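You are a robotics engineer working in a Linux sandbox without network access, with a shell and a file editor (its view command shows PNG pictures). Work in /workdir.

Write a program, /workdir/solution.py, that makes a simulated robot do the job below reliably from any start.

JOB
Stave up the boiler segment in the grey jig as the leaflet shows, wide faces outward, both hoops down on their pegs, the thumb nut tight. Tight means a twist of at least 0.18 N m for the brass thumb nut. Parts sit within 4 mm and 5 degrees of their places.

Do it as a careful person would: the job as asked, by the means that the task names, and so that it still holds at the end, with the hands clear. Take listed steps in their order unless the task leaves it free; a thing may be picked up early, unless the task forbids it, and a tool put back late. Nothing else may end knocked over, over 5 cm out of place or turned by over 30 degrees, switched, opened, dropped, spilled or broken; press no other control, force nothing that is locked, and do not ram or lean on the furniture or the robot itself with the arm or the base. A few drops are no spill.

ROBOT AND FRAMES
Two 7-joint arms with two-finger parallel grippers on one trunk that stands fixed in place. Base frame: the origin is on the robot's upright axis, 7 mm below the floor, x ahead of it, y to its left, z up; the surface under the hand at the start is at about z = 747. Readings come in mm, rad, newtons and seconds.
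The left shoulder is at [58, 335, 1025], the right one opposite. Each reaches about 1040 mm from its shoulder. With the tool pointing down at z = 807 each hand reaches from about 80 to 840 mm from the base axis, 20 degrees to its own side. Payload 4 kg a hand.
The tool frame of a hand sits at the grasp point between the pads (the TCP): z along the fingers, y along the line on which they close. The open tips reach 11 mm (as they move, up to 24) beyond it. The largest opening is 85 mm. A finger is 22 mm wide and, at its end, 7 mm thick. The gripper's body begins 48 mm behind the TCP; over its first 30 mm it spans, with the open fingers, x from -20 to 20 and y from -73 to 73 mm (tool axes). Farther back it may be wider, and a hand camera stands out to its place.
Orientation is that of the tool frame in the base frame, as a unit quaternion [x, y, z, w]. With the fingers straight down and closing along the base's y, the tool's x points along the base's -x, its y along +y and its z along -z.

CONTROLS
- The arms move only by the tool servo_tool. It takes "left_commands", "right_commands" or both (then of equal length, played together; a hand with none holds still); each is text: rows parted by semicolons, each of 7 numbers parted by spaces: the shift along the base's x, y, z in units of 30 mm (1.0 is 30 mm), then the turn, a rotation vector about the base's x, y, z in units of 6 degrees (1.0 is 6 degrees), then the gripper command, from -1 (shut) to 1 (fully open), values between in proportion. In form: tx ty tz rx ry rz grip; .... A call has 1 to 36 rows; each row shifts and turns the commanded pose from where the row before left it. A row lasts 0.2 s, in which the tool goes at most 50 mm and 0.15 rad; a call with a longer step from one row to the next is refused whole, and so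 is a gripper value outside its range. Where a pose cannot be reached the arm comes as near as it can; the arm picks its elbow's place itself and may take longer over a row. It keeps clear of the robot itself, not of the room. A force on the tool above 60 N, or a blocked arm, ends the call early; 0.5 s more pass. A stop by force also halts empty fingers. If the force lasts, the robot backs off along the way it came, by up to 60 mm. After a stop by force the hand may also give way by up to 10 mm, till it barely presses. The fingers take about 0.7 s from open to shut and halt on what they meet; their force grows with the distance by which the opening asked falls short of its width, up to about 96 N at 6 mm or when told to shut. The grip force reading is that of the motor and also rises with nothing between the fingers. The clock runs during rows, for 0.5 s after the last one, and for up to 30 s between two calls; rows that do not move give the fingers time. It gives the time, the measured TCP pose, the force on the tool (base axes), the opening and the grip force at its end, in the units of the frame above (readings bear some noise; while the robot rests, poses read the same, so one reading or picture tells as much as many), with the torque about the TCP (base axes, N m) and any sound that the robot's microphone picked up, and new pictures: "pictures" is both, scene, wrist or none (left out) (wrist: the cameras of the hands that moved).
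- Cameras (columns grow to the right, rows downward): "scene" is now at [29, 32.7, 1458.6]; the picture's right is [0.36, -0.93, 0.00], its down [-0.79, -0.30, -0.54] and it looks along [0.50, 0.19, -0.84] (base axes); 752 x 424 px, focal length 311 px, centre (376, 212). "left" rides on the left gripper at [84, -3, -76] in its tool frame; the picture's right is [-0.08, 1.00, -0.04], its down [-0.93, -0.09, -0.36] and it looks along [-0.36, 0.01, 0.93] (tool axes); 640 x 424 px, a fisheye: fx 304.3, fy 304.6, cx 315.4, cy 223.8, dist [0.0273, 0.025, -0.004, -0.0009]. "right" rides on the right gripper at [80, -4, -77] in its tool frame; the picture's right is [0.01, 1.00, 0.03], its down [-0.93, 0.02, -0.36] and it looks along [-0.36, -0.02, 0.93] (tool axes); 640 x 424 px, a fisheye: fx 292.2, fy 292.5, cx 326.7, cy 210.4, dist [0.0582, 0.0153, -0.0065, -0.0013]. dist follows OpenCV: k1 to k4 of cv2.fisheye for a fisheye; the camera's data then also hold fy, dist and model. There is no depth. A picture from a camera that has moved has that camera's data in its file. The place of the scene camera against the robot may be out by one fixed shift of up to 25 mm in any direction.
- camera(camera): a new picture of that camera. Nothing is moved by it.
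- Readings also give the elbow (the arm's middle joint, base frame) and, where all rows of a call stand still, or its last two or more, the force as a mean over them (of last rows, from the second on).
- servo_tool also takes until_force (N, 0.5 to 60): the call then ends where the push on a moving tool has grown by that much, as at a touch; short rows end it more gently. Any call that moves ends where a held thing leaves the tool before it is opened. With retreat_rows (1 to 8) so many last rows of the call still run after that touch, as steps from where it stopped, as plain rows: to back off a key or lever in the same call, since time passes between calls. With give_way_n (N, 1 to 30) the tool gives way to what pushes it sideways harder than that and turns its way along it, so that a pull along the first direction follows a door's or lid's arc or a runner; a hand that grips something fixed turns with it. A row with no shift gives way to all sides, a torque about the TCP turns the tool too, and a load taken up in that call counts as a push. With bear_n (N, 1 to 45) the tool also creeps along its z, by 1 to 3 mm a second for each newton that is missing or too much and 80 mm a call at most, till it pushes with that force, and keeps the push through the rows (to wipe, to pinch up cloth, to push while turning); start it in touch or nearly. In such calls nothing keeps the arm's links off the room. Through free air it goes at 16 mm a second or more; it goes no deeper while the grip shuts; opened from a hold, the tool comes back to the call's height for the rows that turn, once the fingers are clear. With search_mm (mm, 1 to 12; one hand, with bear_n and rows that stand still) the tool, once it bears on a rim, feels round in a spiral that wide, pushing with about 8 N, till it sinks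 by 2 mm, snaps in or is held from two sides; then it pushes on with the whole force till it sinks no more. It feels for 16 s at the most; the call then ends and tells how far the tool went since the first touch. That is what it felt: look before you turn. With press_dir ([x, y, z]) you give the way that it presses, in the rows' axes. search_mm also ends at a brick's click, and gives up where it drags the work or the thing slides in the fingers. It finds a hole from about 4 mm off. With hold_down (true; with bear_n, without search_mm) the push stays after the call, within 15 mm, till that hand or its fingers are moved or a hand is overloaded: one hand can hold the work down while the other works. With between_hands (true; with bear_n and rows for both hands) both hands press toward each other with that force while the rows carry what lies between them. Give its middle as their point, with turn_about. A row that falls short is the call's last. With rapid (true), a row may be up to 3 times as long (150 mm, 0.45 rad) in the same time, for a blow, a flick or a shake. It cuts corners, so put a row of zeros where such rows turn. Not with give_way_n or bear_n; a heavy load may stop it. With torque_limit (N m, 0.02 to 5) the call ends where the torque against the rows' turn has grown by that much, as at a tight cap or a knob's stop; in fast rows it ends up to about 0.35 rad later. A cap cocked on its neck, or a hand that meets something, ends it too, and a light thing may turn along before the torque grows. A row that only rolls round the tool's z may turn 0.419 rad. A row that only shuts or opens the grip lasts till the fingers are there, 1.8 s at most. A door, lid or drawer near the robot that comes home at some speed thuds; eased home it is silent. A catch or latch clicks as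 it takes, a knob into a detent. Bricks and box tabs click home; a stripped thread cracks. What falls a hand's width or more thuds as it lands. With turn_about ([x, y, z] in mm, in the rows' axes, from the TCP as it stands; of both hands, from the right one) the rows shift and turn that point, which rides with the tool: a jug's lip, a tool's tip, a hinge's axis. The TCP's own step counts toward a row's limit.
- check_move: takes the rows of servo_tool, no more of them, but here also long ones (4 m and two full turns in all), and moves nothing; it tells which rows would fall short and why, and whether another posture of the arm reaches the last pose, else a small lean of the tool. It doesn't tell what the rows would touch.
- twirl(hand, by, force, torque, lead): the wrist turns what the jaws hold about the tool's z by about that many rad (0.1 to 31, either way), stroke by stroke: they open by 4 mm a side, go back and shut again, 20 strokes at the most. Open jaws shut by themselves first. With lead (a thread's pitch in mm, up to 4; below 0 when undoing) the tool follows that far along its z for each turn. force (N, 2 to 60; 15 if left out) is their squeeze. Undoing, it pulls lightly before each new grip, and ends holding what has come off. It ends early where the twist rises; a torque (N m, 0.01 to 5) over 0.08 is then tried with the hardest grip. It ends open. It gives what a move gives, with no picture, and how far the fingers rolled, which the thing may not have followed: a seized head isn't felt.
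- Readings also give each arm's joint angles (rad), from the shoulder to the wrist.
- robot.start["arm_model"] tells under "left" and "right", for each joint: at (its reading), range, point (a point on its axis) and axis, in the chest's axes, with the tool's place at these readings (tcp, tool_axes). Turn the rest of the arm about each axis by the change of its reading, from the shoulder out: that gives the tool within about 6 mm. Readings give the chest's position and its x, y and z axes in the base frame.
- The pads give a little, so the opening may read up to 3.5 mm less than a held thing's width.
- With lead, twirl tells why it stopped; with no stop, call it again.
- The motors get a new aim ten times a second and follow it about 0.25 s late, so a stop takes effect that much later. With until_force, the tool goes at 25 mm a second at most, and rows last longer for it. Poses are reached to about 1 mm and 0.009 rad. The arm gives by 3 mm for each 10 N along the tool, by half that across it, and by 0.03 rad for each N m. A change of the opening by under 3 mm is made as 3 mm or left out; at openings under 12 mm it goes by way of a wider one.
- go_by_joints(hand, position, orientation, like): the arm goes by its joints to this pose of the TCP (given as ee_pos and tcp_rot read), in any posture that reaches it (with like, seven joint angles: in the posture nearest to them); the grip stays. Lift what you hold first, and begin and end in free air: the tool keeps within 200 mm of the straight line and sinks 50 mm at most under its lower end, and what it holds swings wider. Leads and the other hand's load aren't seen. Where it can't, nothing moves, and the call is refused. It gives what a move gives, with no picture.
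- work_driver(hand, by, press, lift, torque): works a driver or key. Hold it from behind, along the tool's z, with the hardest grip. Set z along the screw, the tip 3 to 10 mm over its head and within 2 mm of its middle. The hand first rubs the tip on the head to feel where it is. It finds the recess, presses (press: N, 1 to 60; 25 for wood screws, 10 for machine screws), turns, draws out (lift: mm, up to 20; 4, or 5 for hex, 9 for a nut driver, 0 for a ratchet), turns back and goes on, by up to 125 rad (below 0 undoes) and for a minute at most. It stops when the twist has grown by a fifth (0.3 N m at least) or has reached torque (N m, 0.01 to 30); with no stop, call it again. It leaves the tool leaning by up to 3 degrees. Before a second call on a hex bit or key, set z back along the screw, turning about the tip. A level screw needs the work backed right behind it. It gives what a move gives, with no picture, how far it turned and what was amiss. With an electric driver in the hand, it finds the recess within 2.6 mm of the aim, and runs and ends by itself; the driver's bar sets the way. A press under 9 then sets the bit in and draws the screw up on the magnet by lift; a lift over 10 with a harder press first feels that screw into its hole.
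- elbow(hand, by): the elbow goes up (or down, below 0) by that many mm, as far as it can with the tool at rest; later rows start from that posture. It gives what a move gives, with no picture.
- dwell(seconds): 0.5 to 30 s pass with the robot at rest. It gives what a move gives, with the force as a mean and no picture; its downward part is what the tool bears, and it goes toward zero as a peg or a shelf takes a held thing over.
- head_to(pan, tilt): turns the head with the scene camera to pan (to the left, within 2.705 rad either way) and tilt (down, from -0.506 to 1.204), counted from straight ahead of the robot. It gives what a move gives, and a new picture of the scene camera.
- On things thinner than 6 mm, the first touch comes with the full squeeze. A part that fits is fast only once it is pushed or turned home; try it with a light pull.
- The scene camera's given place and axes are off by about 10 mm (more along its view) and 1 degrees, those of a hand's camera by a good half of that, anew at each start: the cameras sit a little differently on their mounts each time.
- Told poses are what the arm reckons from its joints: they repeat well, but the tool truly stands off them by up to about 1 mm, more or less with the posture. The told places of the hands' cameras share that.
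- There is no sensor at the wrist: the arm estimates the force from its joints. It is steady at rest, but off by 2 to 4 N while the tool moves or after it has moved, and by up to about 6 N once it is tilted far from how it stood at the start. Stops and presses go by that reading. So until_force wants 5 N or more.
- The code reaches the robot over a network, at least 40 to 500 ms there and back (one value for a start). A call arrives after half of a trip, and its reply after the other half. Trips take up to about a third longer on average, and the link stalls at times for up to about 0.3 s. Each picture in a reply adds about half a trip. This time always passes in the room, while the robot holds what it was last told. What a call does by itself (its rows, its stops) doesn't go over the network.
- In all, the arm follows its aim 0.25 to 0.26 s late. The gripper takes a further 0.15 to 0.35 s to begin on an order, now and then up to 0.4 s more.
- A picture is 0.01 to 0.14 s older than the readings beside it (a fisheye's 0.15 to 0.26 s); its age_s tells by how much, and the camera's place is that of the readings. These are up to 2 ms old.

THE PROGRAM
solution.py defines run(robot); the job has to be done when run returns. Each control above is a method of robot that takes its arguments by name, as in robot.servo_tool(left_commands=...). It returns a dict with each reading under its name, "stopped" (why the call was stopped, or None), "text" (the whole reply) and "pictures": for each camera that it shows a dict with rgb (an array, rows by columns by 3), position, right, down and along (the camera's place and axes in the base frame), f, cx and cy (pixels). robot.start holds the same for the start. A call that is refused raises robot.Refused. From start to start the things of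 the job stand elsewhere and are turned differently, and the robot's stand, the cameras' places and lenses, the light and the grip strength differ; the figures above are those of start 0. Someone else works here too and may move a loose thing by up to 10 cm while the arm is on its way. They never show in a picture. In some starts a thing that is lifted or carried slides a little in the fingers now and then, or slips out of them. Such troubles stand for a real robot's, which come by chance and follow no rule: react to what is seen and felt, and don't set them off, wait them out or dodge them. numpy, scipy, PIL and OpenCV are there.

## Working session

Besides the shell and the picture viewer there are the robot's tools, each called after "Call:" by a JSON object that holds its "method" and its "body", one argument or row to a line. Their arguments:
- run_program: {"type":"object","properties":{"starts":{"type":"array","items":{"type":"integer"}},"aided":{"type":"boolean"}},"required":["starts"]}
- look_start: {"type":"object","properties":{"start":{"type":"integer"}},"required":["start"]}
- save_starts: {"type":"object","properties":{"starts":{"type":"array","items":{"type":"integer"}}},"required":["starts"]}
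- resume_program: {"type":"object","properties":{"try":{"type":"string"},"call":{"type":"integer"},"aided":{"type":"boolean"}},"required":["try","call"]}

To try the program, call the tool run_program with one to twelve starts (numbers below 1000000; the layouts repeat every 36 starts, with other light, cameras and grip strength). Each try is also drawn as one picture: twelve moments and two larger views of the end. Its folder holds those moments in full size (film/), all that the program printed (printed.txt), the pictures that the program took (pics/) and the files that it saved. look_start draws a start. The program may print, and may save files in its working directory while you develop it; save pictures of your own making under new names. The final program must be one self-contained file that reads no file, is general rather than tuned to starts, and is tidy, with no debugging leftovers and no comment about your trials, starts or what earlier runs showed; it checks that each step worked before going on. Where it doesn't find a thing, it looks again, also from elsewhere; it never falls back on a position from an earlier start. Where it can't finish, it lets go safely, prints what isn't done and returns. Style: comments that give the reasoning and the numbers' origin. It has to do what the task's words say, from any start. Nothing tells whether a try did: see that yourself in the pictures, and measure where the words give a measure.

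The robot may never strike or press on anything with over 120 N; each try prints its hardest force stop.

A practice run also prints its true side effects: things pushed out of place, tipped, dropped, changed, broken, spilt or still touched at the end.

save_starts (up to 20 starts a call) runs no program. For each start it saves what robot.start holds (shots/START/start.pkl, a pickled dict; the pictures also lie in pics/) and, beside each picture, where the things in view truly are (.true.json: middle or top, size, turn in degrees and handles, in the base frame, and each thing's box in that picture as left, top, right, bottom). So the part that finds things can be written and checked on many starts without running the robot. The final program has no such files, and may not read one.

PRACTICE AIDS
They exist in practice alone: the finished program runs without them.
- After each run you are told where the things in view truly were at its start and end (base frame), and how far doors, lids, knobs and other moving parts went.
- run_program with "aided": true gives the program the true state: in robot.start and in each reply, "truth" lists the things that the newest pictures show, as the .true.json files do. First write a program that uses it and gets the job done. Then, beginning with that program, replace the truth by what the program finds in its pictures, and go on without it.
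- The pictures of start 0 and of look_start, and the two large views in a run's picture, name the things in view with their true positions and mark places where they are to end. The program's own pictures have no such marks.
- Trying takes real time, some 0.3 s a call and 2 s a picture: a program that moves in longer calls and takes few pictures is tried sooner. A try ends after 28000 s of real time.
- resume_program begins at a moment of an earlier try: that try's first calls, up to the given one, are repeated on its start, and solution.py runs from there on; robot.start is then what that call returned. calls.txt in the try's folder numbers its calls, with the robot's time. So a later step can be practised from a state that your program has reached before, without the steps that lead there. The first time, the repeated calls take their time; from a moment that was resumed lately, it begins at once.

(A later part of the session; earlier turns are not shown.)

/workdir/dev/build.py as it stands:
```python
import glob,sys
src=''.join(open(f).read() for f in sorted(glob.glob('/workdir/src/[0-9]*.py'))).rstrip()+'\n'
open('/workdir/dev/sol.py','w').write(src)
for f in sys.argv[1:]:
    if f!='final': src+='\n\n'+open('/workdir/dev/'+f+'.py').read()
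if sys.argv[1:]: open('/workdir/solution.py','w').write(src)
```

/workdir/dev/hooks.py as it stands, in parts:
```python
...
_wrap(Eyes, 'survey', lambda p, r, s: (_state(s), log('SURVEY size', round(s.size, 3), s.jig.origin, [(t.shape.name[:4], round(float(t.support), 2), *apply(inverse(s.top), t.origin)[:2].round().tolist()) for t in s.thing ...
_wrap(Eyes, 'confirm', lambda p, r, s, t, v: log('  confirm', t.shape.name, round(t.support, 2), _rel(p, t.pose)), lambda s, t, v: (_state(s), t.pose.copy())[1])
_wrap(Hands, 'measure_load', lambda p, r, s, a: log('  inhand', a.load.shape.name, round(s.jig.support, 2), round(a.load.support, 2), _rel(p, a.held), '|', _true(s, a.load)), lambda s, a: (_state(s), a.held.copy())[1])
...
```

Call:
{"method": "run_program", "body": {
  "starts": [2,10,12,14],
  "aided": true
}}

```text
start 2: the program ran to its end; ended at 94 s after 33 calls; force stops 0; side effects: none; picture: runs/023_start2/film.png
truly, at the start (base frame, mm): bossed former middle [674.0, 245.0, 745.0], turned 102.0 degrees; bossed former middle [336.0, -66.0, 745.0], turned 107.0 degrees; long spacer sleeve middle [650.0, -114.0, 759.0], turned -124.0 degrees; bevelled stave middle [757.0, 176.0, 781.0], turned -142.0 degrees; bevelled stave middle [729.0, 154.0, 781.0], turned -142.0 degrees; bevelled stave middle [701.0, 132.0, 781.0], turned -142.0 degrees; bevelled stave middle [784.0, 142.0, 781.0], turned -142.0 degrees; bevelled stave middle [756.0, 120.0, 781.0], turned -142.0 degrees; bevelled stave middle [728.0, 98.0, 781.0], turned -142.0 degrees; bevelled stave middle [477.0, -44.0, 781.0], turned -142.0 degrees; bevelled stave middle [449.0, -66.0, 781.0], turned -142.0 degrees; bevelled stave middle [422.0, -88.0, 781.0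], turned -142.0 degrees; bevelled stave middle [504.0, -78.0, 781.0], turned -142.0 degrees; bevelled stave middle [476.0, -100.0, 781.0], turned -142.0 degrees; bevelled stave middle [448.0, -122.0, 781.0], turned -142.0 degrees; clamping hoop middle [799.0, 22.0, 739.0], turned 130.0 degrees
truly, at the end (base frame, mm): bossed former middle [674.0, 245.0, 745.0], turned 102.0 degrees; bossed former middle [336.0, -66.0, 745.0], turned 107.0 degrees; long spacer sleeve middle [650.0, -114.0, 759.0], turned -124.0 degrees; bevelled stave middle [757.0, 176.0, 781.0], turned -142.0 degrees; bevelled stave middle [729.0, 154.0, 781.0], turned -142.0 degrees; bevelled stave middle [701.0, 132.0, 781.0], turned -142.0 degrees; bevelled stave middle [784.0, 142.0, 781.0], turned -142.0 degrees; bevelled stave middle [756.0, 120.0, 781.0], turned -142.0 degrees; bevelled stave middle [728.0, 98.0, 781.0], turned -142.0 degrees; bevelled stave middle [477.0, -44.0, 781.0], turned -142.0 degrees; bevelled stave middle [449.0, -66.0, 781.0], turned -142.0 degrees; bevelled stave middle [422.0, -88.0, 781.0], turned -142.0 degrees; bevelled stave middle [504.0, -78.0, 781.0], turned -142.0 degrees; bevelled stave middle [476.0, -100.0, 781.0], turned -142.0 degrees; bevelled stave middle [448.0, -122.0, 781.0], turned -142.0 degrees; clamping hoop middle [799.0, 22.0, 739.0], turned 130.0 degrees
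^^^^^^
  File "solution.py", line 1136, in standing
    self.confirm(guess, *views)
    ~~~~~~~~~~~~^^^^^^^^^^^^^^^
  File "solution.py", line 2068, in wrapped
    pre = before(*a, **k) if before else None
          ~~~~~~^^^^^^^^^
TypeError: <lambda>() takes 3 positional arguments but 6 were given

start 10: the program ran to its end; ended at 87 s after 33 calls; force stops 0; side effects: none; picture: runs/023_start10/film.png
truly, at the start (base frame, mm): bossed former middle [642.0, 302.0, 743.0], turned 55.0 degrees; bossed former middle [389.0, -12.0, 743.0], turned 48.0 degrees; long spacer sleeve middle [577.0, 169.0, 756.0], turned 175.0 degrees; bevelled stave middle [718.0, 221.0, 778.0], turned -135.0 degrees; bevelled stave middle [694.0, 196.0, 778.0], turned -135.0 degrees; bevelled stave middle [669.0, 171.0, 778.0], turned -135.0 degrees; bevelled stave middle [748.0, 190.0, 778.0], turned -135.0 degrees; bevelled stave middle [724.0, 166.0, 778.0], turned -135.0 degrees; bevelled stave middle [699.0, 141.0, 778.0], turned -135.0 degrees; bevelled stave middle [466.0, -31.0, 778.0], turned -135.0 degrees; bevelled stave middle [442.0, -55.0, 778.0], turned -135.0 degrees; bevelled stave middle [417.0, -80.0, 778.0], turned -135.0 degrees; bevelled stave middle [496.0, -61.0, 778.0], turned -135.0 degrees; bevelled stave middle [472.0, -86.0, 778.0], turned -135.0 degrees; bevelled stave middle [447.0, -110.0, 778.0], turned -135.0 degrees; clamping hoop middle [783.0, 95.0, 737.0], turned -119.0 degrees
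truly, at the end (base frame, mm): bossed former middle [642.0, 302.0, 743.0], turned 55.0 degrees; bossed former middle [389.0, -12.0, 743.0], turned 48.0 degrees; long spacer sleeve middle [577.0, 169.0, 756.0], turned 175.0 degrees; bevelled stave middle [718.0, 221.0, 778.0], turned -135.0 degrees; bevelled stave middle [694.0, 196.0, 778.0], turned -135.0 degrees; bevelled stave middle [669.0, 171.0, 778.0], turned -135.0 degrees; bevelled stave middle [748.0, 190.0, 778.0], turned -135.0 degrees; bevelled stave middle [724.0, 166.0, 778.0], turned -135.0 degrees; bevelled stave middle [699.0, 141.0, 778.0], turned -135.0 degrees; bevelled stave middle [466.0, -31.0, 778.0], turned -135.0 degrees; bevelled stave middle [442.0, -55.0, 778.0], turned -135.0 degrees; bevelled stave middle [417.0, -80.0, 778.0], turned -135.0 degrees; bevelled stave middle [496.0, -61.0, 778.0], turned -135.0 degrees; bevelled stave middle [472.0, -86.0, 778.0], turned -135.0 degrees; bevelled stave middle [447.0, -110.0, 778.0], turned -135.0 degrees; clamping hoop middle [783.0, 95.0, 737.0], turned -119.0 degrees
^^^^^^
  File "solution.py", line 1136, in standing
    self.confirm(guess, *views)
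    ~~~~~~~~~~~~^^^^^^^^^^^^^^^
  File "solution.py", line 2068, in wrapped
    pre = before(*a, **k) if before else None
          ~~~~~~^^^^^^^^^
TypeError: <lambda>() takes 3 positional arguments but 6 were given

start 12: the program ran to its end; ended at 102 s after 33 calls; force stops 0; side effects: none; picture: runs/023_start12/film.png
truly, at the start (base frame, mm): bossed former middle [636.0, 205.0, 757.0], turned -105.0 degrees; bossed former middle [357.0, -69.0, 757.0], turned -163.0 degrees; long spacer sleeve middle [584.0, 151.0, 771.0], turned -2.0 degrees; bevelled stave middle [732.0, 178.0, 794.0], turned -136.0 degrees; bevelled stave middle [707.0, 153.0, 794.0], turned -136.0 degrees; bevelled stave middle [681.0, 128.0, 794.0], turned -136.0 degrees; bevelled stave middle [763.0, 147.0, 794.0], turned -136.0 degrees; bevelled stave middle [737.0, 122.0, 794.0], turned -136.0 degrees; bevelled stave middle [712.0, 97.0, 794.0], turned -136.0 degrees; bevelled stave middle [478.0, -70.0, 794.0], turned -136.0 degrees; bevelled stave middle [452.0, -95.0, 794.0], turned -136.0 degrees; bevelled stave middle [427.0, -120.0, 794.0], turned -136.0 degrees; bevelled stave middle [508.0, -102.0, 794.0], turned -136.0 degrees; bevelled stave middle [482.0, -126.0, 794.0], turned -136.0 degrees; bevelled stave middle [457.0, -151.0, 794.0], turned -136.0 degrees; clamping hoop middle [815.0, 65.0, 751.0], turned -142.0 degrees
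truly, at the end (base frame, mm): bossed former middle [636.0, 205.0, 757.0], turned -105.0 degrees; bossed former middle [357.0, -69.0, 757.0], turned -163.0 degrees; long spacer sleeve middle [584.0, 151.0, 771.0], turned -2.0 degrees; bevelled stave middle [732.0, 178.0, 794.0], turned -136.0 degrees; bevelled stave middle [707.0, 153.0, 794.0], turned -136.0 degrees; bevelled stave middle [681.0, 128.0, 794.0], turned -136.0 degrees; bevelled stave middle [763.0, 147.0, 794.0], turned -136.0 degrees; bevelled stave middle [737.0, 122.0, 794.0], turned -136.0 degrees; bevelled stave middle [712.0, 97.0, 794.0], turned -136.0 degrees; bevelled stave middle [478.0, -70.0, 794.0], turned -136.0 degrees; bevelled stave middle [452.0, -95.0, 794.0], turned -136.0 degrees; bevelled stave middle [427.0, -120.0, 794.0], turned -136.0 degrees; bevelled stave middle [508.0, -102.0, 794.0], turned -136.0 degrees; bevelled stave middle [482.0, -126.0, 794.0], turned -136.0 degrees; bevelled stave middle [457.0, -151.0, 794.0], turned -136.0 degrees; clamping hoop middle [815.0, 65.0, 751.0], turned -142.0 degrees
^^^^^^
  File "solution.py", line 1136, in standing
    self.confirm(guess, *views)
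    ~~~~~~~~~~~~^^^^^^^^^^^^^^^
  File "solution.py", line 2068, in wrapped
    pre = before(*a, **k) if before else None
          ~~~~~~^^^^^^^^^
TypeError: <lambda>() takes 3 positional arguments but 6 were given

start 14: the program ran to its end; ended at 89 s after 33 calls; force stops 0; side effects: none; picture: runs/023_start14/film.png
truly, at the start (base frame, mm): bossed former middle [514.0, 75.0, 742.0], turned -46.0 degrees; bossed former middle [396.0, -75.0, 742.0], turned -20.0 degrees; long spacer sleeve middle [449.0, 12.0, 755.0], turned -135.0 degrees; bevelled stave middle [739.0, 137.0, 777.0], turned -136.0 degrees; bevelled stave middle [715.0, 114.0, 777.0], turned -136.0 degrees; bevelled stave middle [690.0, 90.0, 777.0], turned -136.0 degrees; bevelled stave middle [768.0, 108.0, 777.0], turned -136.0 degrees; bevelled stave middle [743.0, 84.0, 777.0], turned -136.0 degrees; bevelled stave middle [719.0, 61.0, 777.0], turned -136.0 degrees; bevelled stave middle [483.0, -110.0, 777.0], turned -136.0 degrees; bevelled stave middle [459.0, -134.0, 777.0], turned -136.0 degrees; bevelled stave middle [434.0, -157.0, 777.0], turned -136.0 degrees; bevelled stave middle [512.0, -140.0, 777.0], turned -136.0 degrees; bevelled stave middle [487.0, -163.0, 777.0], turned -136.0 degrees; bevelled stave middle [463.0, -187.0, 777.0], turned -136.0 degrees; clamping hoop middle [800.0, 22.0, 737.0], turned -141.0 degrees
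truly, at the end (base frame, mm): bossed former middle [514.0, 75.0, 742.0], turned -46.0 degrees; bossed former middle [396.0, -75.0, 742.0], turned -20.0 degrees; long spacer sleeve middle [449.0, 12.0, 755.0], turned -135.0 degrees; bevelled stave middle [739.0, 137.0, 777.0], turned -136.0 degrees; bevelled stave middle [715.0, 114.0, 777.0], turned -136.0 degrees; bevelled stave middle [690.0, 90.0, 777.0], turned -136.0 degrees; bevelled stave middle [768.0, 108.0, 777.0], turned -136.0 degrees; bevelled stave middle [743.0, 84.0, 777.0], turned -136.0 degrees; bevelled stave middle [719.0, 61.0, 777.0], turned -136.0 degrees; bevelled stave middle [483.0, -110.0, 777.0], turned -136.0 degrees; bevelled stave middle [459.0, -134.0, 777.0], turned -136.0 degrees; bevelled stave middle [434.0, -157.0, 777.0], turned -136.0 degrees; bevelled stave middle [512.0, -140.0, 777.0], turned -136.0 degrees; bevelled stave middle [487.0, -163.0, 777.0], turned -136.0 degrees; bevelled stave middle [463.0, -187.0, 777.0], turned -136.0 degrees; clamping hoop middle [800.0, 22.0, 737.0], turned -141.0 degrees
^^^^^^
  File "solution.py", line 1136, in standing
    self.confirm(guess, *views)
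    ~~~~~~~~~~~~^^^^^^^^^^^^^^^
  File "solution.py", line 2068, in wrapped
    pre = before(*a, **k) if before else None
          ~~~~~~^^^^^^^^^
TypeError: <lambda>() takes 3 positional arguments but 6 were given
```

```bash
cd /workdir/dev && sed -i "s/lambda p, r, s, t, v: log('  confirm'/lambda p, r, s, t, *v: log('  confirm'/; s/lambda s, t, v: (_state(s), t.pose.copy())\[1\])/lambda s, t, *v: (_state(s), t.pose.copy())[1])/" hooks.py && grep -n "'confirm'" hooks.py && python3 build.py hooks && cat ../src/5_find.py
```

```text
43:_wrap(Eyes, 'confirm', lambda p, r, s, t, *v: log('  confirm', t.shape.name, round(t.support, 2), _rel(p, t.pose)), lambda s, t, *v: (_state(s), t.pose.copy())[1])


# ----------------------------------------------------------------------------------------------
# Finding the parts
# ----------------------------------------------------------------------------------------------

# No step and six level ones, as starts for a fit.
AROUND = [0 * Z, *map(heading, range(0, 360, 60))]


def tumbled(thing):
    """The poses in which a fallen thing may stand, those in which it may lean, and those in which it may lie.

    They are about 6 mm apart at its rim. A hoop is too thin to stay on edge."""
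    shape = thing.shape
    step = {STAVE: 7.5, NUT: 15}.get(shape, 10)
    spins = {STAVE: range(0, 180, 45), HOOP: range(0, 180, 10)}.get(shape, [0])
    limits = [0, 35] if shape is HOOP else [0, 35, 72, 91] + [181] * (shape not in REVERSIBLE)
    for low, high in itertools.pairwise(limits):
        poses = []
        for tilt in np.arange(np.ceil(low / step) * step, high, step):
            count = max(11 if shape is STAVE else 1, round(360 / step * np.sin(np.radians(tilt))))
            poses += [thing.resting(turn(Z * way) @ turn(Y * tilt) @ turn(Z * spin))
                      for way in np.arange(count) * 360 / count for spin in spins]
        yield poses


def nearest(views, thing, count):
    """The closest views that show a thing."""
    return sorted(views, key=lambda view: norm(view.eye - thing.middle) - 1e3 * view.shows(thing.hull).mean())[:count]


class Eyes(Bench):
    """Finds the parts at the start, and again when one was moved or has fallen."""

    def collides(self, thing, depth=3):
        """Whether a guessed thing would reach into the bench or a known thing. The racks' model has no slots."""
        hull, slotted = thing.hull, thing.shape is STAVE and abs(thing.axis[2]) > 0.85
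        return hull[:, 2].min() < self.level - depth or any(
            min(other.distance(hull).min(), thing.distance(other.hull).min()) < -depth
            or np.mean(other.distance(hull) < 0.5) > 0.5 and other.distance(thing.middle[None])[0] < 0
            or other.shape is thing.shape and norm(other.middle - thing.middle) < 4
            for other in self.besides(thing) if not (slotted and other.shape is RACK))

    def standing(self, shape, space, count):
        """Up to so many new things of a shape that stand upright on the bench, the surest first."""
        yaws = range(0, shape.period, 12) if shape is HOOP else [0]
        guesses = space.search(Thing(shape, np.eye(4), self.size), [turn(Z * yaw) for yaw in yaws], count + 3)
        for guess in guesses:
            # The wax sticks are no part of the kit and have a size of their own.
            freedom = Freedom(guess, (3, 3, 0.2), (0, 0, 6 * bool(shape.period)), size=0.1 * (shape is STICK))
            views = nearest(space.views, guess, 4)
            fit([guess], views, [freedom], self.things)
            self.confirm(guess, *views)
        found = []
        for guess in sorted(guesses, key=lambda guess: -guess.support):
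            if (guess.support > SURE and not self.collides(guess)
                    and all(norm(guess.origin - other.origin) > shape.extent for other in found)):
                found.append(guess)
        return found[:count]

    def survey(self):
        """Finds the jig, calibrates the cameras on it, and then finds the rest of the kit around it."""
        self.find_jig()
        views = [arm.first_view for arm in self.arms]
        for arm in self.arms:
            arm.unwind()
        for arm in self.arms:
            for tool in self.calibration_poses(arm):
                self.travel(arm, tool, OPEN)
                views.append(arm.view())
        self.calibrate(views)
        wide_views = [views[2], views[-2]]
        wanted = {FULL_RACK: 2, FORMER: 2, HOOP: 2, SLEEVE: 1, NUT: 1}
        quarters = [(190, 110), (190, -110), (-220, -110), (-170, 110)]
        rim = [(-330, -120), (0, -150), (0, 170), (290, 0), (-180, 0), (180, 0)]
        for places, distance in ((quarters, 290), (rim + quarters, 230)):
            wide_views += [self.look_at(apply(self.top, (x, y, 0)), distance) for x, y in places]
            space = EdgeSpace(wide_views, self.top, (440, 310), 2.5)
            for shape, count in (*wanted.items(), (STICK, 3)):
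                self.things += self.standing(shape, space, count - len(self.all(shape)))
            missing = [shape.name for shape, count in wanted.items() if len(self.all(shape)) < count]
            if not missing:
                break
        else:
            raise Failed("not found: " + ", ".join(missing))
        for rack in self.all(FULL_RACK):
            rack.shape = RACK
        staves = [Thing(STAVE, rack.pose @ shift(slot * self.size), self.size)
                  for rack in self.all(RACK) for slot in SLOTS]
        self.things += staves
        bevels = [self.review(stave, views + wide_views[2:]) for stave in staves]
        for stave, evidence in zip(staves, bevels):
            # A stave that shows its bevels only faintly is taken to face like the rest.
            if evidence + np.mean(bevels) / 3 < 0:
                stave.pose = stave.pose @ turn(Z * 180)

    def review(self, stave, views):
        """Corrects a standing stave's lean, and returns the evidence that its wide face is where it is thought."""
        views = nearest(views, stave, 5)
        fit([stave], views, [Freedom(stave, (0.8, 0.5, 0.3), (2, 0.3, 1), stave.pose)], self.things)
        return sum(bevel(stave, view) for view in views)

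    def confirm(self, thing, *views):
        """Corrects a resting thing's pose by the best of several fits; False if it is not about there."""
        if thing.shape is STAVE and thing.stands:
            guesses = [thing.at(thing.pose @ turn(X * lean)) for lean in (0, -2, 2)]
            freedoms = [Freedom(guess, (0.8, 0.8, 0.3), (2, 0.2, 1.5), guess.pose) for guess in guesses]
        else:
            guesses = [thing.at(shift(4 * way) @ thing.pose) for way in AROUND]
            yaw = 3 if thing.shape.period or not thing.stands else 0
            freedoms = [Freedom(guess, (2, 2, 0.3), (0, 0, yaw)) for guess in guesses]
        for guess, freedom in zip(guesses, freedoms):
            fit([guess], views, [freedom], self.besides(thing))
        best = max(guesses, key=lambda guess: guess.support + 0.05 * (guess is guesses[0]))
        thing.support = best.support
        if best.support > LIKELY:
            thing.pose = best.pose
        return best.support > LIKELY

    def look_around(self, target, distance, count):
        views = []
        for _ in range(count):
            views.append(self.look_at(target, distance, views))
        return views

    def inspect(self, guess):
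        """The guess as four close views show it; its support tells how well they outline it."""
        views = self.look_around(guess.middle, 180, 4)
        guess = refined(guess, views, self.things)
        if guess.shape in REVERSIBLE and guess.axis[2] < 0:
            guess.pose = guess.pose @ guess.end_for_end
        if guess.shape is STAVE and guess.axis[2] > 0.8:
            # In the ring its neighbours hide its bevels, but it came there with the wide face out.
            inward = (self.jig.origin - guess.origin) * (1, 1, 0)
            in_ring = guess.axis[2] > 0.98 and norm(inward) < PEG_CIRCLE
            if (inward @ guess.pose[:3, 1] if in_ring else sum(bevel(guess, view) for view in views)) < 0:
                guess.pose = guess.pose @ turn(Z * 180)
        if not guess.shape.period:
            # A round thing's y is made level, so that some of its grips close level.
            guess.pose = guess.pose @ turn(Z * bearing(guess.pose[2, :3]))
        return guess

    def look_over(self, thing):
        """Makes sure of a known thing's pose."""
        self.things = self.besides(thing)
        seen = self.inspect(thing.at(thing.pose))
        if seen.support < FAINT:
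            raise Lost(thing.middle)
        self.take_note(thing, seen)

    def take_note(self, thing, seen):
        thing.pose, thing.support, self.just_found = seen.pose, seen.support, thing
        self.things.append(thing)

    def upright_staves(self, views, place):
        """Guesses at staves that stand or lean near a place.

        Little but their tops shows from above, so these are sought, and the rest is fitted piece by piece."""
        def merit(guess):
            return outlined(guess, views, self.things)

        top = Thing(STUBS[0], np.eye(4), self.size)
        poses = [top.resting(turn(Z * yaw) @ turn(Y * tilt)) for yaw in range(0, 180, 12) for tilt in (-20, 0, 20)]
        space = EdgeSpace(views, shift(place + Z * STAVE.height), 120, 2, self.things, quorum=4)
        tops = space.search(top, poses, 20, range(-30, 37, 2))
        for top in tops:
            fit([top], views, [Freedom(top, 2, 10)], self.things)
        for top in sorted(tops, key=merit)[-5:]:
            guesses = [top.at(turn(25 * way, top.middle) @ top.pose) for way in AROUND]
            for guess, shape in itertools.product(guesses, [*STUBS[1:], STAVE]):
                guess.shape = shape
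                fit([guess], views, [Freedom(guess, 2, 15)], self.things, (5, 4, 3))
            yield max(guesses, key=merit)

    def guesses_near(self, thing, place, heights, expected):
        """Poses of a lost thing near a place that are worth a closer look, the likeliest first."""
        place = np.r_[place[:2], self.level]
        views = self.look_around(place, 270, 3)
        views += [self.look_at(place + 90 * heading(way), 270) for way in (0, 120, 240)]
        for stave in self.all(STAVE):
            if stave.stands and norm(stave.origin - place) < 150:
                self.review(stave, views)
        space = EdgeSpace(views, shift(place), 130 + thing.shape.extent, 3, self.things)
        guesses = [thing.at(pose) for pose in expected if norm(pose[:2, 3] - place[:2]) < 130]
        if thing.shape is STAVE:
            guesses += self.upright_staves(views, place)
        for poses in tumbled(thing):
            guesses += [guess for guess in space.search(thing, poses, 40, heights) if not self.collides(guess, 5)][:12]
        for guess in guesses:
            fit([guess], views, [Freedom(guess, 3, 8)], self.things, (5, 4, 3, 2, 1.5))
            guess.support += outlined(guess, views, self.things)
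        for guess in sorted(guesses, key=lambda guess: -guess.support)[:20]:
            guess = refined(guess, views, self.things)
            # The leaflet, from 215 mm behind the jig, shows pictures of the parts.
            if guess.support > FAINT and not self.collides(guess) and apply(inverse(self.top), guess.middle)[1] < 215:
                yield guess

    def search_for(self, thing, place, goals):
        """Finds a thing that was moved or has fallen: near the place, else anywhere on the bench or the jig."""
        self.things = self.besides(thing)
        expected = [pose for pose in (thing.pose, goals[0]) if not self.collides(thing.at(pose), 5)]
        # It may rest on the bench, on a stave, on a hoop, rack or the plate, or on a boss or the ring.
        low = (0, 6, 14, 25)
        tiles = apply(self.top, [(x, y, 0) for x in (-390, -190, 10, 210) for y in (-110, 110)])
        patches = [(tile, low) for tile in sorted([place, *tiles], key=lambda tile: norm(tile - place))]
        seen = []
        for guess in (guess for patch in (*patches, (self.jig.origin, range(30, 125, 7)))
                      for guess in self.guesses_near(thing, *patch, expected)):
            if all(norm(guess.middle - other.middle) > 6 for other in seen):
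                seen.append(self.inspect(guess))
                if seen[-1].support > PLAIN:
                    break
        # A faint likeness is believed only near the place.
        seen = [guess for guess in seen if guess.support > (FAINT if norm((guess.middle - place)[:2]) < 200 else PLAIN)]
        if not seen:
            raise Failed(f"a {thing.shape.name} is nowhere to be seen on the bench")
        self.take_note(thing, max(seen, key=lambda guess: guess.support))

    def locate(self, thing, goal):
        """Looks closely at a thing that should be at its goal, and searches for it if it is not about there."""
        try:
            self.look_over(thing)
        except Lost as loss:
            self.search_for(thing, loss.place, [goal])
```

Call:
{"method": "run_program", "body": {
  "starts": [2,10,12,14],
  "aided": true
}}

```text
start 2: the program ran to its end; ended at 1017 s after 413 calls; force stops 0; side effects: none; picture: runs/024_start2/film.png
truly, at the start (base frame, mm): bossed former middle [674.0, 245.0, 745.0], turned 102.0 degrees; bossed former middle [336.0, -66.0, 745.0], turned 107.0 degrees; long spacer sleeve middle [650.0, -114.0, 759.0], turned -124.0 degrees; bevelled stave middle [757.0, 176.0, 781.0], turned -142.0 degrees; bevelled stave middle [729.0, 154.0, 781.0], turned -142.0 degrees; bevelled stave middle [701.0, 132.0, 781.0], turned -142.0 degrees; bevelled stave middle [784.0, 142.0, 781.0], turned -142.0 degrees; bevelled stave middle [756.0, 120.0, 781.0], turned -142.0 degrees; bevelled stave middle [728.0, 98.0, 781.0], turned -142.0 degrees; bevelled stave middle [477.0, -44.0, 781.0], turned -142.0 degrees; bevelled stave middle [449.0, -66.0, 781.0], turned -142.0 degrees; bevelled stave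 middle [422.0, -88.0, 781.0], turned -142.0 degrees; bevelled stave middle [504.0, -78.0, 781.0], turned -142.0 degrees; bevelled stave middle [476.0, -100.0, 781.0], turned -142.0 degrees; bevelled stave middle [448.0, -122.0, 781.0], turned -142.0 degrees; clamping hoop middle [799.0, 22.0, 739.0], turned 130.0 degrees
truly, at the end (base frame, mm): bossed former middle [609.0, 19.0, 837.0], turned 136.0 degrees; bevelled stave middle [651.0, 26.0, 791.0], turned 98.0 degrees; bevelled stave middle [642.0, 46.0, 791.0], turned 128.0 degrees; bevelled stave middle [583.0, 53.0, 791.0], turned -142.0 degrees; bevelled stave middle [649.0, 4.0, 791.0], turned 69.0 degrees; bevelled stave middle [603.0, 61.0, 791.0], turned -172.0 degrees; bevelled stave middle [625.0, 59.0, 791.0], turned 158.0 degrees; bevelled stave middle [636.0, -13.0, 791.0], turned 39.0 degrees; bevelled stave middle [616.0, -22.0, 791.0], turned 9.0 degrees; bevelled stave middle [575.0, -7.0, 791.0], turned -51.0 degrees; bevelled stave middle [594.0, -20.0, 791.0], turned -22.0 degrees; bevelled stave middle [567.0, 14.0, 791.0], turned -82.0 degrees; bevelled stave middle [570.0, 35.0, 791.0], turned -112.0 degrees; clamping hoop middle [610.0, 19.0, 810.0], turned -142.0 degrees; clamping hoop middle [609.0, 19.0, 783.0], turned 127.0 degrees; brass thumb nut middle [609.0, 19.0, 859.0], turned -113.0 degrees

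start 10: the program ran to its end; ended at 1842 s after 744 calls; force stops 0; side effects: none; picture: runs/024_start10/film.png
truly, at the start (base frame, mm): bossed former middle [642.0, 302.0, 743.0], turned 55.0 degrees; bossed former middle [389.0, -12.0, 743.0], turned 48.0 degrees; long spacer sleeve middle [577.0, 169.0, 756.0], turned 175.0 degrees; bevelled stave middle [718.0, 221.0, 778.0], turned -135.0 degrees; bevelled stave middle [694.0, 196.0, 778.0], turned -135.0 degrees; bevelled stave middle [669.0, 171.0, 778.0], turned -135.0 degrees; bevelled stave middle [748.0, 190.0, 778.0], turned -135.0 degrees; bevelled stave middle [724.0, 166.0, 778.0], turned -135.0 degrees; bevelled stave middle [699.0, 141.0, 778.0], turned -135.0 degrees; bevelled stave middle [466.0, -31.0, 778.0], turned -135.0 degrees; bevelled stave middle [442.0, -55.0, 778.0], turned -135.0 degrees; bevelled stave middle [417.0, -80.0, 778.0], turned -135.0 degrees; bevelled stave middle [496.0, -61.0, 778.0], turned -135.0 degrees; bevelled stave middle [472.0, -86.0, 778.0], turned -135.0 degrees; bevelled stave middle [447.0, -110.0, 778.0], turned -135.0 degrees; clamping hoop middle [783.0, 95.0, 737.0], turned -119.0 degrees
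truly, at the end (base frame, mm): bossed former middle [590.0, 48.0, 833.0], turned 73.0 degrees; bevelled stave middle [619.0, 78.0, 788.0], turned 135.0 degrees; bevelled stave middle [630.0, 37.0, 788.0], turned 75.0 degrees; bevelled stave middle [630.0, 59.0, 788.0], turned 105.0 degrees; bevelled stave middle [560.0, 78.0, 788.0], turned 45.0 degrees; bevelled stave middle [579.0, 89.0, 788.0], turned -165.0 degrees; bevelled stave middle [600.0, 89.0, 788.0], turned 165.0 degrees; bevelled stave middle [620.0, 19.0, 788.0], turned 45.0 degrees; bevelled stave middle [561.0, 18.0, 788.0], turned -45.0 degrees; bevelled stave middle [550.0, 37.0, 788.0], turned -75.0 degrees; bevelled stave middle [550.0, 59.0, 788.0], turned -105.0 degrees; bevelled stave middle [601.0, 8.0, 788.0], turned 16.0 degrees; bevelled stave middle [580.0, 8.0, 788.0], turned -15.0 degrees; clamping hoop middle [590.0, 48.0, 807.0], turned -134.0 degrees; clamping hoop middle [590.0, 48.0, 781.0], turned 135.0 degrees; brass thumb nut middle [590.0, 48.0, 855.0], turned 47.0 degrees

start 12: the program ran to its end; ended at 1115 s after 458 calls; force stops 0; side effects: none; picture: runs/024_start12/film.png
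truly, at the start (base frame, mm): bossed former middle [636.0, 205.0, 757.0], turned -105.0 degrees; bossed former middle [357.0, -69.0, 757.0], turned -163.0 degrees; long spacer sleeve middle [584.0, 151.0, 771.0], turned -2.0 degrees; bevelled stave middle [732.0, 178.0, 794.0], turned -136.0 degrees; bevelled stave middle [707.0, 153.0, 794.0], turned -136.0 degrees; bevelled stave middle [681.0, 128.0, 794.0], turned -136.0 degrees; bevelled stave middle [763.0, 147.0, 794.0], turned -136.0 degrees; bevelled stave middle [737.0, 122.0, 794.0], turned -136.0 degrees; bevelled stave middle [712.0, 97.0, 794.0], turned -136.0 degrees; bevelled stave middle [478.0, -70.0, 794.0], turned -136.0 degrees; bevelled stave middle [452.0, -95.0, 794.0], turned -136.0 degrees; bevelled stave middle [427.0, -120.0, 794.0], turned -136.0 degrees; bevelled stave middle [508.0, -102.0, 794.0], turned -136.0 degrees; bevelled stave middle [482.0, -126.0, 794.0], turned -136.0 degrees; bevelled stave middle [457.0, -151.0, 794.0], turned -136.0 degrees; clamping hoop middle [815.0, 65.0, 751.0], turned -142.0 degrees
truly, at the end (base frame, mm): bossed former middle [602.0, 6.0, 850.0], turned -133.0 degrees; bevelled stave middle [592.0, 48.0, 803.0], turned -167.0 degrees; bevelled stave middle [633.0, 36.0, 803.0], turned 133.0 degrees; bevelled stave middle [573.0, 38.0, 803.0], turned -137.0 degrees; bevelled stave middle [643.0, -6.0, 803.0], turned 74.0 degrees; bevelled stave middle [644.0, 16.0, 803.0], turned 104.0 degrees; bevelled stave middle [614.0, 47.0, 803.0], turned 163.0 degrees; bevelled stave middle [613.0, -35.0, 803.0], turned 15.0 degrees; bevelled stave middle [591.0, -35.0, 804.0], turned -16.0 degrees; bevelled stave middle [571.0, -24.0, 803.0],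 turned -45.0 degrees; bevelled stave middle [560.0, 18.0, 803.0], turned -105.0 degrees; bevelled stave middle [632.0, -24.0, 803.0], turned 45.0 degrees; bevelled stave middle [560.0, -4.0, 803.0], turned -75.0 degrees; clamping hoop middle [601.0, 6.0, 823.0], turned -136.0 degrees; clamping hoop middle [602.0, 7.0, 795.0], turned 135.0 degrees; brass thumb nut middle [479.0, 110.0, 753.0], turned 69.0 degrees
Stopped, since no hand can get at a stave where it lies. Not done: the thumb nut.

start 14: the program ran to its end; ended at 1018 s after 428 calls; force stops 0; side effects: none; picture: runs/024_start14/film.png
truly, at the start (base frame, mm): bossed former middle [514.0, 75.0, 742.0], turned -46.0 degrees; bossed former middle [396.0, -75.0, 742.0], turned -20.0 degrees; long spacer sleeve middle [449.0, 12.0, 755.0], turned -135.0 degrees; bevelled stave middle [739.0, 137.0, 777.0], turned -136.0 degrees; bevelled stave middle [715.0, 114.0, 777.0], turned -136.0 degrees; bevelled stave middle [690.0, 90.0, 777.0], turned -136.0 degrees; bevelled stave middle [768.0, 108.0, 777.0], turned -136.0 degrees; bevelled stave middle [743.0, 84.0, 777.0], turned -136.0 degrees; bevelled stave middle [719.0, 61.0, 777.0], turned -136.0 degrees; bevelled stave middle [483.0, -110.0, 777.0], turned -136.0 degrees; bevelled stave middle [459.0, -134.0, 777.0], turned -136.0 degrees; bevelled stave middle [434.0, -157.0, 777.0], turned -136.0 degrees; bevelled stave middle [512.0, -140.0, 777.0], turned -136.0 degrees; bevelled stave middle [487.0, -163.0, 777.0], turned -136.0 degrees; bevelled stave middle [463.0, -187.0, 777.0], turned -136.0 degrees; clamping hoop middle [800.0, 22.0, 737.0], turned -141.0 degrees
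truly, at the end (base frame, mm): bossed former middle [608.0, -32.0, 830.0], turned 14.0 degrees; bevelled stave middle [598.0, 8.0, 786.0], turned -167.0 degrees; bevelled stave middle [637.0, -4.0, 786.0], turned 134.0 degrees; bevelled stave middle [580.0, -3.0, 786.0], turned -135.0 degrees; bevelled stave middle [647.0, -44.0, 786.0], turned 74.0 degrees; bevelled stave middle [619.0, 7.0, 786.0], turned 164.0 degrees; bevelled stave middle [648.0, -22.0, 786.0], turned 104.0 degrees; bevelled stave middle [618.0, -71.0, 786.0], turned 13.0 degrees; bevelled stave middle [636.0, -62.0, 786.0], turned 44.0 degrees; bevelled stave middle [597.0, -71.0, 786.0], turned -18.0 degrees; bevelled stave middle [579.0, -60.0, 786.0], turned -47.0 degrees; bevelled stave middle [569.0, -41.0, 786.0], turned -76.0 degrees; bevelled stave middle [569.0, -21.0, 786.0], turned -106.0 degrees; clamping hoop middle [609.0, -32.0, 779.0], turned 133.0 degrees; clamping hoop middle [609.0, -32.0, 805.0], turned -135.0 degrees; brass thumb nut middle [608.0, -32.0, 851.0], turned -21.0 degrees
```

```bash
cd /workdir/dev; for s in 2 10 12 14; do echo == $s; sed -n '/PICK hoop/,$p' ../runs/024_start$s/log.txt | grep 'PRESS\|INSPECT\|RING\|LOST\|FOUND\|PICK\|PRINT' | cut -c1-200; done
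```

```text
== 2
PICK hoop left 0.28 tilt 10 at [179. 109.   7.] to [ 0.  0. 42.]
INSPECT hoop 0.0 > 0.68 [ -0.9   1.2 106. ] z [-0.02 -0.01  1.  ] 
PRESS [('right', 10, [0.0, 123.0, 373.0]), ('left', 24, [-64.0, -179.0, 362.0])]
PRESS short [[0.7, 0.1, -0.2], [0.8, -0.3, -0.1]] [[1.8, -1.6, 8.0], [-3.6, 1.3, 13.6]]
INSPECT hoop 0.0 > 0.66 [ 0.2  0.3 50.3] z [ 0.01 -0.01  1.  ] 
RING [0.72, 0.72, 0.7, 0.72, 0.72, 0.72, 0.72, 0.72, 0.72, 0.72, 0.72, 0.72]
PICK hoop left 0.6 tilt 20 at [-150.  114.    7.] to [ 0.  0. 70.]
INSPECT hoop 0.0 > 0.7 [ -0.4  -0.1 104.4] z [-0.01  0.    1.  ] true (0.8, -0.2, 0.1) tilt 1/1
PRESS [('right', 25, [205.0, -0.0, 377.0]), ('left', 12, [-109.0, -38.0, 411.0])]
PRESS short [[-0.7, 0.1, 1.2], [-0.7, -0.9, 0.2]] [[-3.1, -4.3, 14.1], [-3.1, 0.6, 15.5]]
INSPECT hoop 0.0 > 0.64 [-0.5  0.7 77.2] z [0.   0.01 1.  ] true (1.2, 0.4, 0.2) tilt 1/1
RING [0.72, 0.72, 0.7, 0.7, 0.72, 0.72, 0.72, 0.72, 0.72, 0.72, 0.72, 0.7]
PICK thumb nut left 0.01 tilt 0 at [171. -80.   9.] to [  0.   0. 132.]
== 10
PICK hoop left 0.55 tilt 10 at [186. 127.   7.] to [-0.  0. 42.]
INSPECT hoop 0.0 > 0.63 [ -0.2  -0.5 105.8] z [0.01 0.   1.  ] 
PRESS [('right', 10, [-0.0, 122.0, 373.0]), ('left', 36, [-162.0, -160.0, 330.0])]
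PRESS short [[1.0, 0.7, 1.6], [0.8, 0.3, 3.1]] [[-3.6, 0.5, 13.5], [-3.5, 3.4, 19.9]]
INSPECT hoop 0.0 > 0.59 [ 0.   0.7 50.1] z [0.02 0.03 1.  ] 
RING [0.72, 0.7, 0.72, 0.66, 0.72, 0.72, 0.72, 0.72, 0.72, 0.72, 0.72, 0.72]
PICK hoop right 1.54 tilt 20 at [-169.  103.    7.] to [-0.  0. 69.]
INSPECT hoop 0.0 > 0.6 [  0.2  -0.1 105.6] z [0.   0.01 1.  ] true (0.5, 0.1, 0.2) tilt 1/1
PRESS [('left', 15, [-150.0, 0.0, 394.0]), ('right', 24, [156.0, 85.0, 391.0])]
PRESS short [[0.6, 0.2, 1.3], [0.6, 0.7, 1.3]] [[-2.2, 1.9, 12.3], [-2.9, 0.1, 11.7]]
INSPECT hoop 0.0 > 0.59 [-0.7  0.5 76.7] z [-0.01 -0.01  1.  ] true (-0.5, -0.2, 1.1) tilt 1/1
INSPECT stave 0.0 > 0.5 [-23.2  37.3  57.7] z [ 0.03 -0.05  1.  ] true (-2.5, -1.0, 1.0) tilt 0/3
INSPECT stave 0.0 > 0.47 [-1.2 43.3 57.6] z [ 0.01 -0.03  1.  ] true (-1.2, 0.7, 1.2) tilt 0/2
INSPECT stave 0.0 > 0.7 [19.4 35.7 57.7] z [-0.    0.03  1.  ] true (-0.3, -1.1, 1.0) tilt 0/2
INSPECT stave 0.0 > 0.69 [35.6 22.3 57.5] z [ 0.01 -0.    1.  ] true (-0.3, 0.9, 1.2) tilt 0/1
RING [0.72, 0.72, 0.68, 0.68, 0.72, 0.72, 0.7, 0.66, 0.7, 0.69]
LOST stave [-46.  76.  58.]
INSPECT stave 0.7 > 0.49 [-21.4  35.6  57.8] z [-0.01  0.01  1.  ] true (0.0, -0.0, 1.0) tilt 0/1
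FOUND 0.49 [-21.4  35.6  57.8] axes z [-0.01  0.01  1.  ]
LOST stave [-1. 88. 58.]
INSPECT stave 0.58 > 0.48 [-5.5 42.  57.5] z [0.01 0.   1.  ] true (-3.3, -3.2, 1.2) tilt 0/1
FOUND 0.48 [-5.5 42.  57.5] axes z [0.01 0.   1.  ]
LOST stave [-37.  74.  58.]
INSPECT stave 0.38 > 0.21 [-38.6 216.   21.5] z [-0.95 -0.32  0.04] 
INSPECT stave 0.38 > 0.08 [-42.9 223.   -3.6] z [-0.94 -0.34  0.02] 
INSPECT stave 0.38 > 0.27 [-88.2 212.8  14.5] z [0.99 0.16 0.02] 
INSPECT stave 0.39 > 0.33 [-84.2 211.4  16.8] z [0.97 0.26 0.01] 
INSPECT stave 0.68 > 0.69 [-1.  41.6 57.7] z [-0.02  0.01  1.  ] true (0.2, -0.4, 1.0) tilt 0/1
FOUND 0.69 [-1.  41.6 57.7] axes z [-0.02  0.01  1.  ]
RING [0.72, 0.72, 0.72, 0.72, 0.72, 0.7, 0.65, 0.71, 0.63, 0.72, 0.7, 0.68]
PICK thumb nut left 0.03 tilt 0 at [ 251. -125.    9.] to [ -0.   0. 130.]
== 12
PICK hoop right 1.1 tilt 10 at [201. 118.   7.] to [-0.  0. 43.]
INSPECT hoop 0.0 > 0.57 [ -0.9  -0.3 104.1] z [0.01 0.01 1.  ] 
PRESS [('right', 10, [-0.0, 124.0, 374.0]), ('left', 36, [-162.0, -162.0, 332.0])]
PRESS short [[0.7, -0.3, 1.0], [0.5, -0.1, 2.1]] [[-3.5, -2.3, 11.5], [-2.4, 2.7, 13.5]]
INSPECT hoop 0.0 > 0.48 [-0.6  0.  50.5] z [-0.    0.02  1.  ] 
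RING [0.72, 0.72, 0.72, 0.72, 0.72, 0.72, 0.72, 0.72, 0.72, 0.72, 0.72, 0.72]
PICK hoop right 1.1 tilt 20 at [-194.  106.    7.] to [-0.  0. 71.]
INSPECT hoop 0.0 > 0.48 [ -0.3   0.4 104.8] z [-0.01  0.    1.  ] true (-0.4, -1.0, 0.5) tilt 0/0
PRESS [('left', 10, [-124.0, 0.0, 402.0]), ('right', 24, [158.0, 85.0, 393.0])]
PRESS short [[0.2, -0.1, 1.6], [-0.5, 0.8, 1.6]] [[-1.9, 5.7, 12.8], [-6.1, -1.3, 16.9]]
INSPECT hoop 0.0 > 0.57 [ 0.  -0.2 78.6] z [-0.01 -0.    1.  ] true (-0.8, -1.1, 1.7) tilt 0/1
INSPECT stave 0.0 > 0.61 [-37.4  22.   59. ] z [ 0.   -0.01  1.  ] true (-0.1, -1.4, 1.3) tilt 0/1
INSPECT stave 0.0 > 0.6 [-21.6  38.   58.5] z [ 0.01 -0.02  1.  ] true (-0.9, -0.9, 1.8) tilt 0/1
INSPECT stave 0.0 > 0.6 [-1.  44.4 59.5] z [ 0.01 -0.02  1.  ] true (-1.7, 0.1, 0.8) tilt 0/1
INSPECT stave 0.0 > 0.7 [19.6 36.7 59.2] z [0.02 0.02 1.  ] true (-0.6, -2.0, 1.1) tilt 0/2
RING [0.72, 0.72, 0.72, 0.64, 0.72, 0.68, 0.55, 0.57, 0.61, 0.59, 0.59]
LOST stave [42. 76. 59.]
INSPECT stave 0.37 > 0.61 [20.1 33.6 59.1] z [-0.03  0.09  1.  ] true (2.0, -3.9, 1.2) tilt 0/5
FOUND 0.61 [20.1 33.6 59.1] axes z [-0.03  0.09  1.  ]
PRINT Stopped, since no hand can get at a stave where it lies. Not done: the thumb nut.
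== 14
PICK hoop right 0.97 tilt 20 at [-175.   94.    7.] to [ 0.  0. 40.]
INSPECT hoop 0.0 > 0.62 [ 0.5 -0.3 89.6] z [-0.  0.  1.] true (0.2, 0.1, 0.2) tilt 0/0
PRESS [('right', 15, [0.0, 149.0, 366.0]), ('left', 24, [-85.0, -154.0, 362.0])]
PRESS short [[0.0, 0.4, 0.7], [0.6, -0.3, 1.0]] [[-3.9, -0.5, 11.2], [-4.4, 2.9, 13.7]]
INSPECT hoop 0.0 > 0.66 [ 0.5 -0.2 48. ] z [-0.01  0.01  1.  ] true (1.1, 0.1, 0.8) tilt 1/1
RING [0.51, 0.72, 0.72, 0.72, 0.72, 0.72, 0.72, 0.72, 0.72, 0.72, 0.62, 0.55]
RING [0.7, 0.72, 0.72, 0.72, 0.72, 0.72, 0.72, 0.72, 0.72, 0.72, 0.72, 0.72]
PICK hoop right 0.01 tilt 0 at [170.  93.   6.] to [ 0.  0. 67.]
INSPECT hoop 0.0 > 0.68 [-0.9 -0.4 99.2] z [ 0. -0.  1.] 
PRESS [('right', 20, [176.0, -0.0, 385.0]), ('left', 24, [-176.0, -64.0, 386.0])]
PRESS short [[0.6, 0.2, 0.6], [0.7, -0.3, 1.0]] [[-2.7, -1.5, 15.1], [-2.5, 3.0, 11.9]]
INSPECT hoop 0.0 > 0.66 [-0.8  0.2 74.1] z [ 0.01 -0.    1.  ] 
RING [0.72, 0.72, 0.72, 0.72, 0.7, 0.72, 0.72, 0.72, 0.72, 0.55, 0.72, 0.72]
PICK thumb nut left 0.68 tilt 0 at [-230. -131.    9.] to [  0.   0. 126.]
```

```bash
cd /workdir/dev; ./sm 024 10
```

```text
== 024_start10 1842.0 s cpu 286.84 ring0.61 ring0.63 ring0.62 ring0.66 ring0.66 ring0.63
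 c0.73 c0.76 c0.54 c0.49 c0.5 c0.67 c0.68 c0.22 c0.18 c0.32 c0.8 c0.82 c0.64 c0.14 c0.18 c0.91 c0.33 c0.31 c0.24 c0.85 c0.35 c0.35 c0.33 c0.76 c0.71 c0.45 c0.42 c0.35 c0.39
#47 sleev l0 c0.83 h0.44 low(0.3,0.6,72.1) FEEL[-0.4, 0.2, 0.0] low(0.1,0.6,0.0) c0.87
#80 stave l16 c0.86 h TRUE1.2,-0.6,-13.9 0/0 (put_stave touch) h TRUE1.6,-0.6,-14.2 0/0 (put_stave touch)
  ASIDE
 h0.32 TRUE-0.3,-0.4,-14.2 0/0 (set_down touch)
  I stave 0.0 > 0.06 [-201.4 -141.8 45.7] z [0.0 -0.0 1. ] 
  LOST stave [-200. -135. 44.]
#150 stave l8 c0.57 h TRUE1,-1.3,-13.5 0/0 (put_stave touch) h TRUE1,-1.1,-14.1 1/0 (put_stave touch)
  ASIDE
 h0.29 TRUE-0.9,-0.3,-14.3 0/0 (set_down touch)
  STRAIGHTEN 210 [0.3 6.7 88.7]
#357 stave l32 RELAY(-200,-135,0) c0.83 (attempt touch) h(0.7,0.7,-1.8,0.3,-0,-0) (set_down touch)
#381 stave l1 c0.7 (attempt SLIP)
  LOST stave [-201. -135. 148.]
#411 stave l1 c0.8 h low(-0.1,0.3,0.9) c0.67
#464 hoop l10 c0.76 h0.61 low(0.4,0.5,57.2) h0.55
  I hoop 0.0 > 0.63 [-0.2 -0.5 105.8] z [0.0 0. 1. ] 
 press(1.6,3.1)
  I hoop 0.0 > 0.59 [0. 0.7 50.1] z [0.0 0.0 1. ] 
#513 hoop r20 c0.76 h0.64(0.7,-0.1,-6,0,-2.4,0) TRUE0.1,0.8,0.9 4/2 low(-0.2,-0.2,30.0) h0.57
 press(1.3,1.3)
  I stave 0.0 > 0.5 [-23.2 37.3 57.7] z [0.0 -0.0 1. ] true (-2.5, -1.0, 1.0) tilt 0/3
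  I stave 0.0 > 0.47 [-1.2 43.3 57.6] z [0.0 -0.0 1. ] true (-1.2, 0.7, 1.2) tilt 0/2
  DRAG stave
  LOST stave [-46. 76. 58.]
  I stave 0.7 > 0.49 [-21.4 35.6 57.8] z [-0.0 0.0 1. ] true (0.0, -0.0, 1.0) tilt 0/1
  DRAG stave
  LOST stave [-1. 88. 58.]
  I stave 0.58 > 0.48 [-5.5 42. 57.5] z [0.0 0. 1. ] true (-3.3, -3.2, 1.2) tilt 0/1
  DRAG stave
  LOST stave [-37. 74. 58.]
  I stave 0.38 > 0.21 [-38.6 216. 21.5] z [-0.9 -0.3 0.0] 
  I stave 0.38 > 0.08 [-42.9 223. -3.6] z [-0.9 -0.3 0.0] 
  I stave 0.38 > 0.27 [-88.2 212.8 14.5] z [0.9 0.1 0.0] 
  I stave 0.39 > 0.33 [-84.2 211.4 16.8] z [0.9 0.2 0.0] 
#727 thumb l0 c0.81 h0.44 (put_nut touch) tw15.8 tw12.2 tw12.5 tw3.15! c0.83
```

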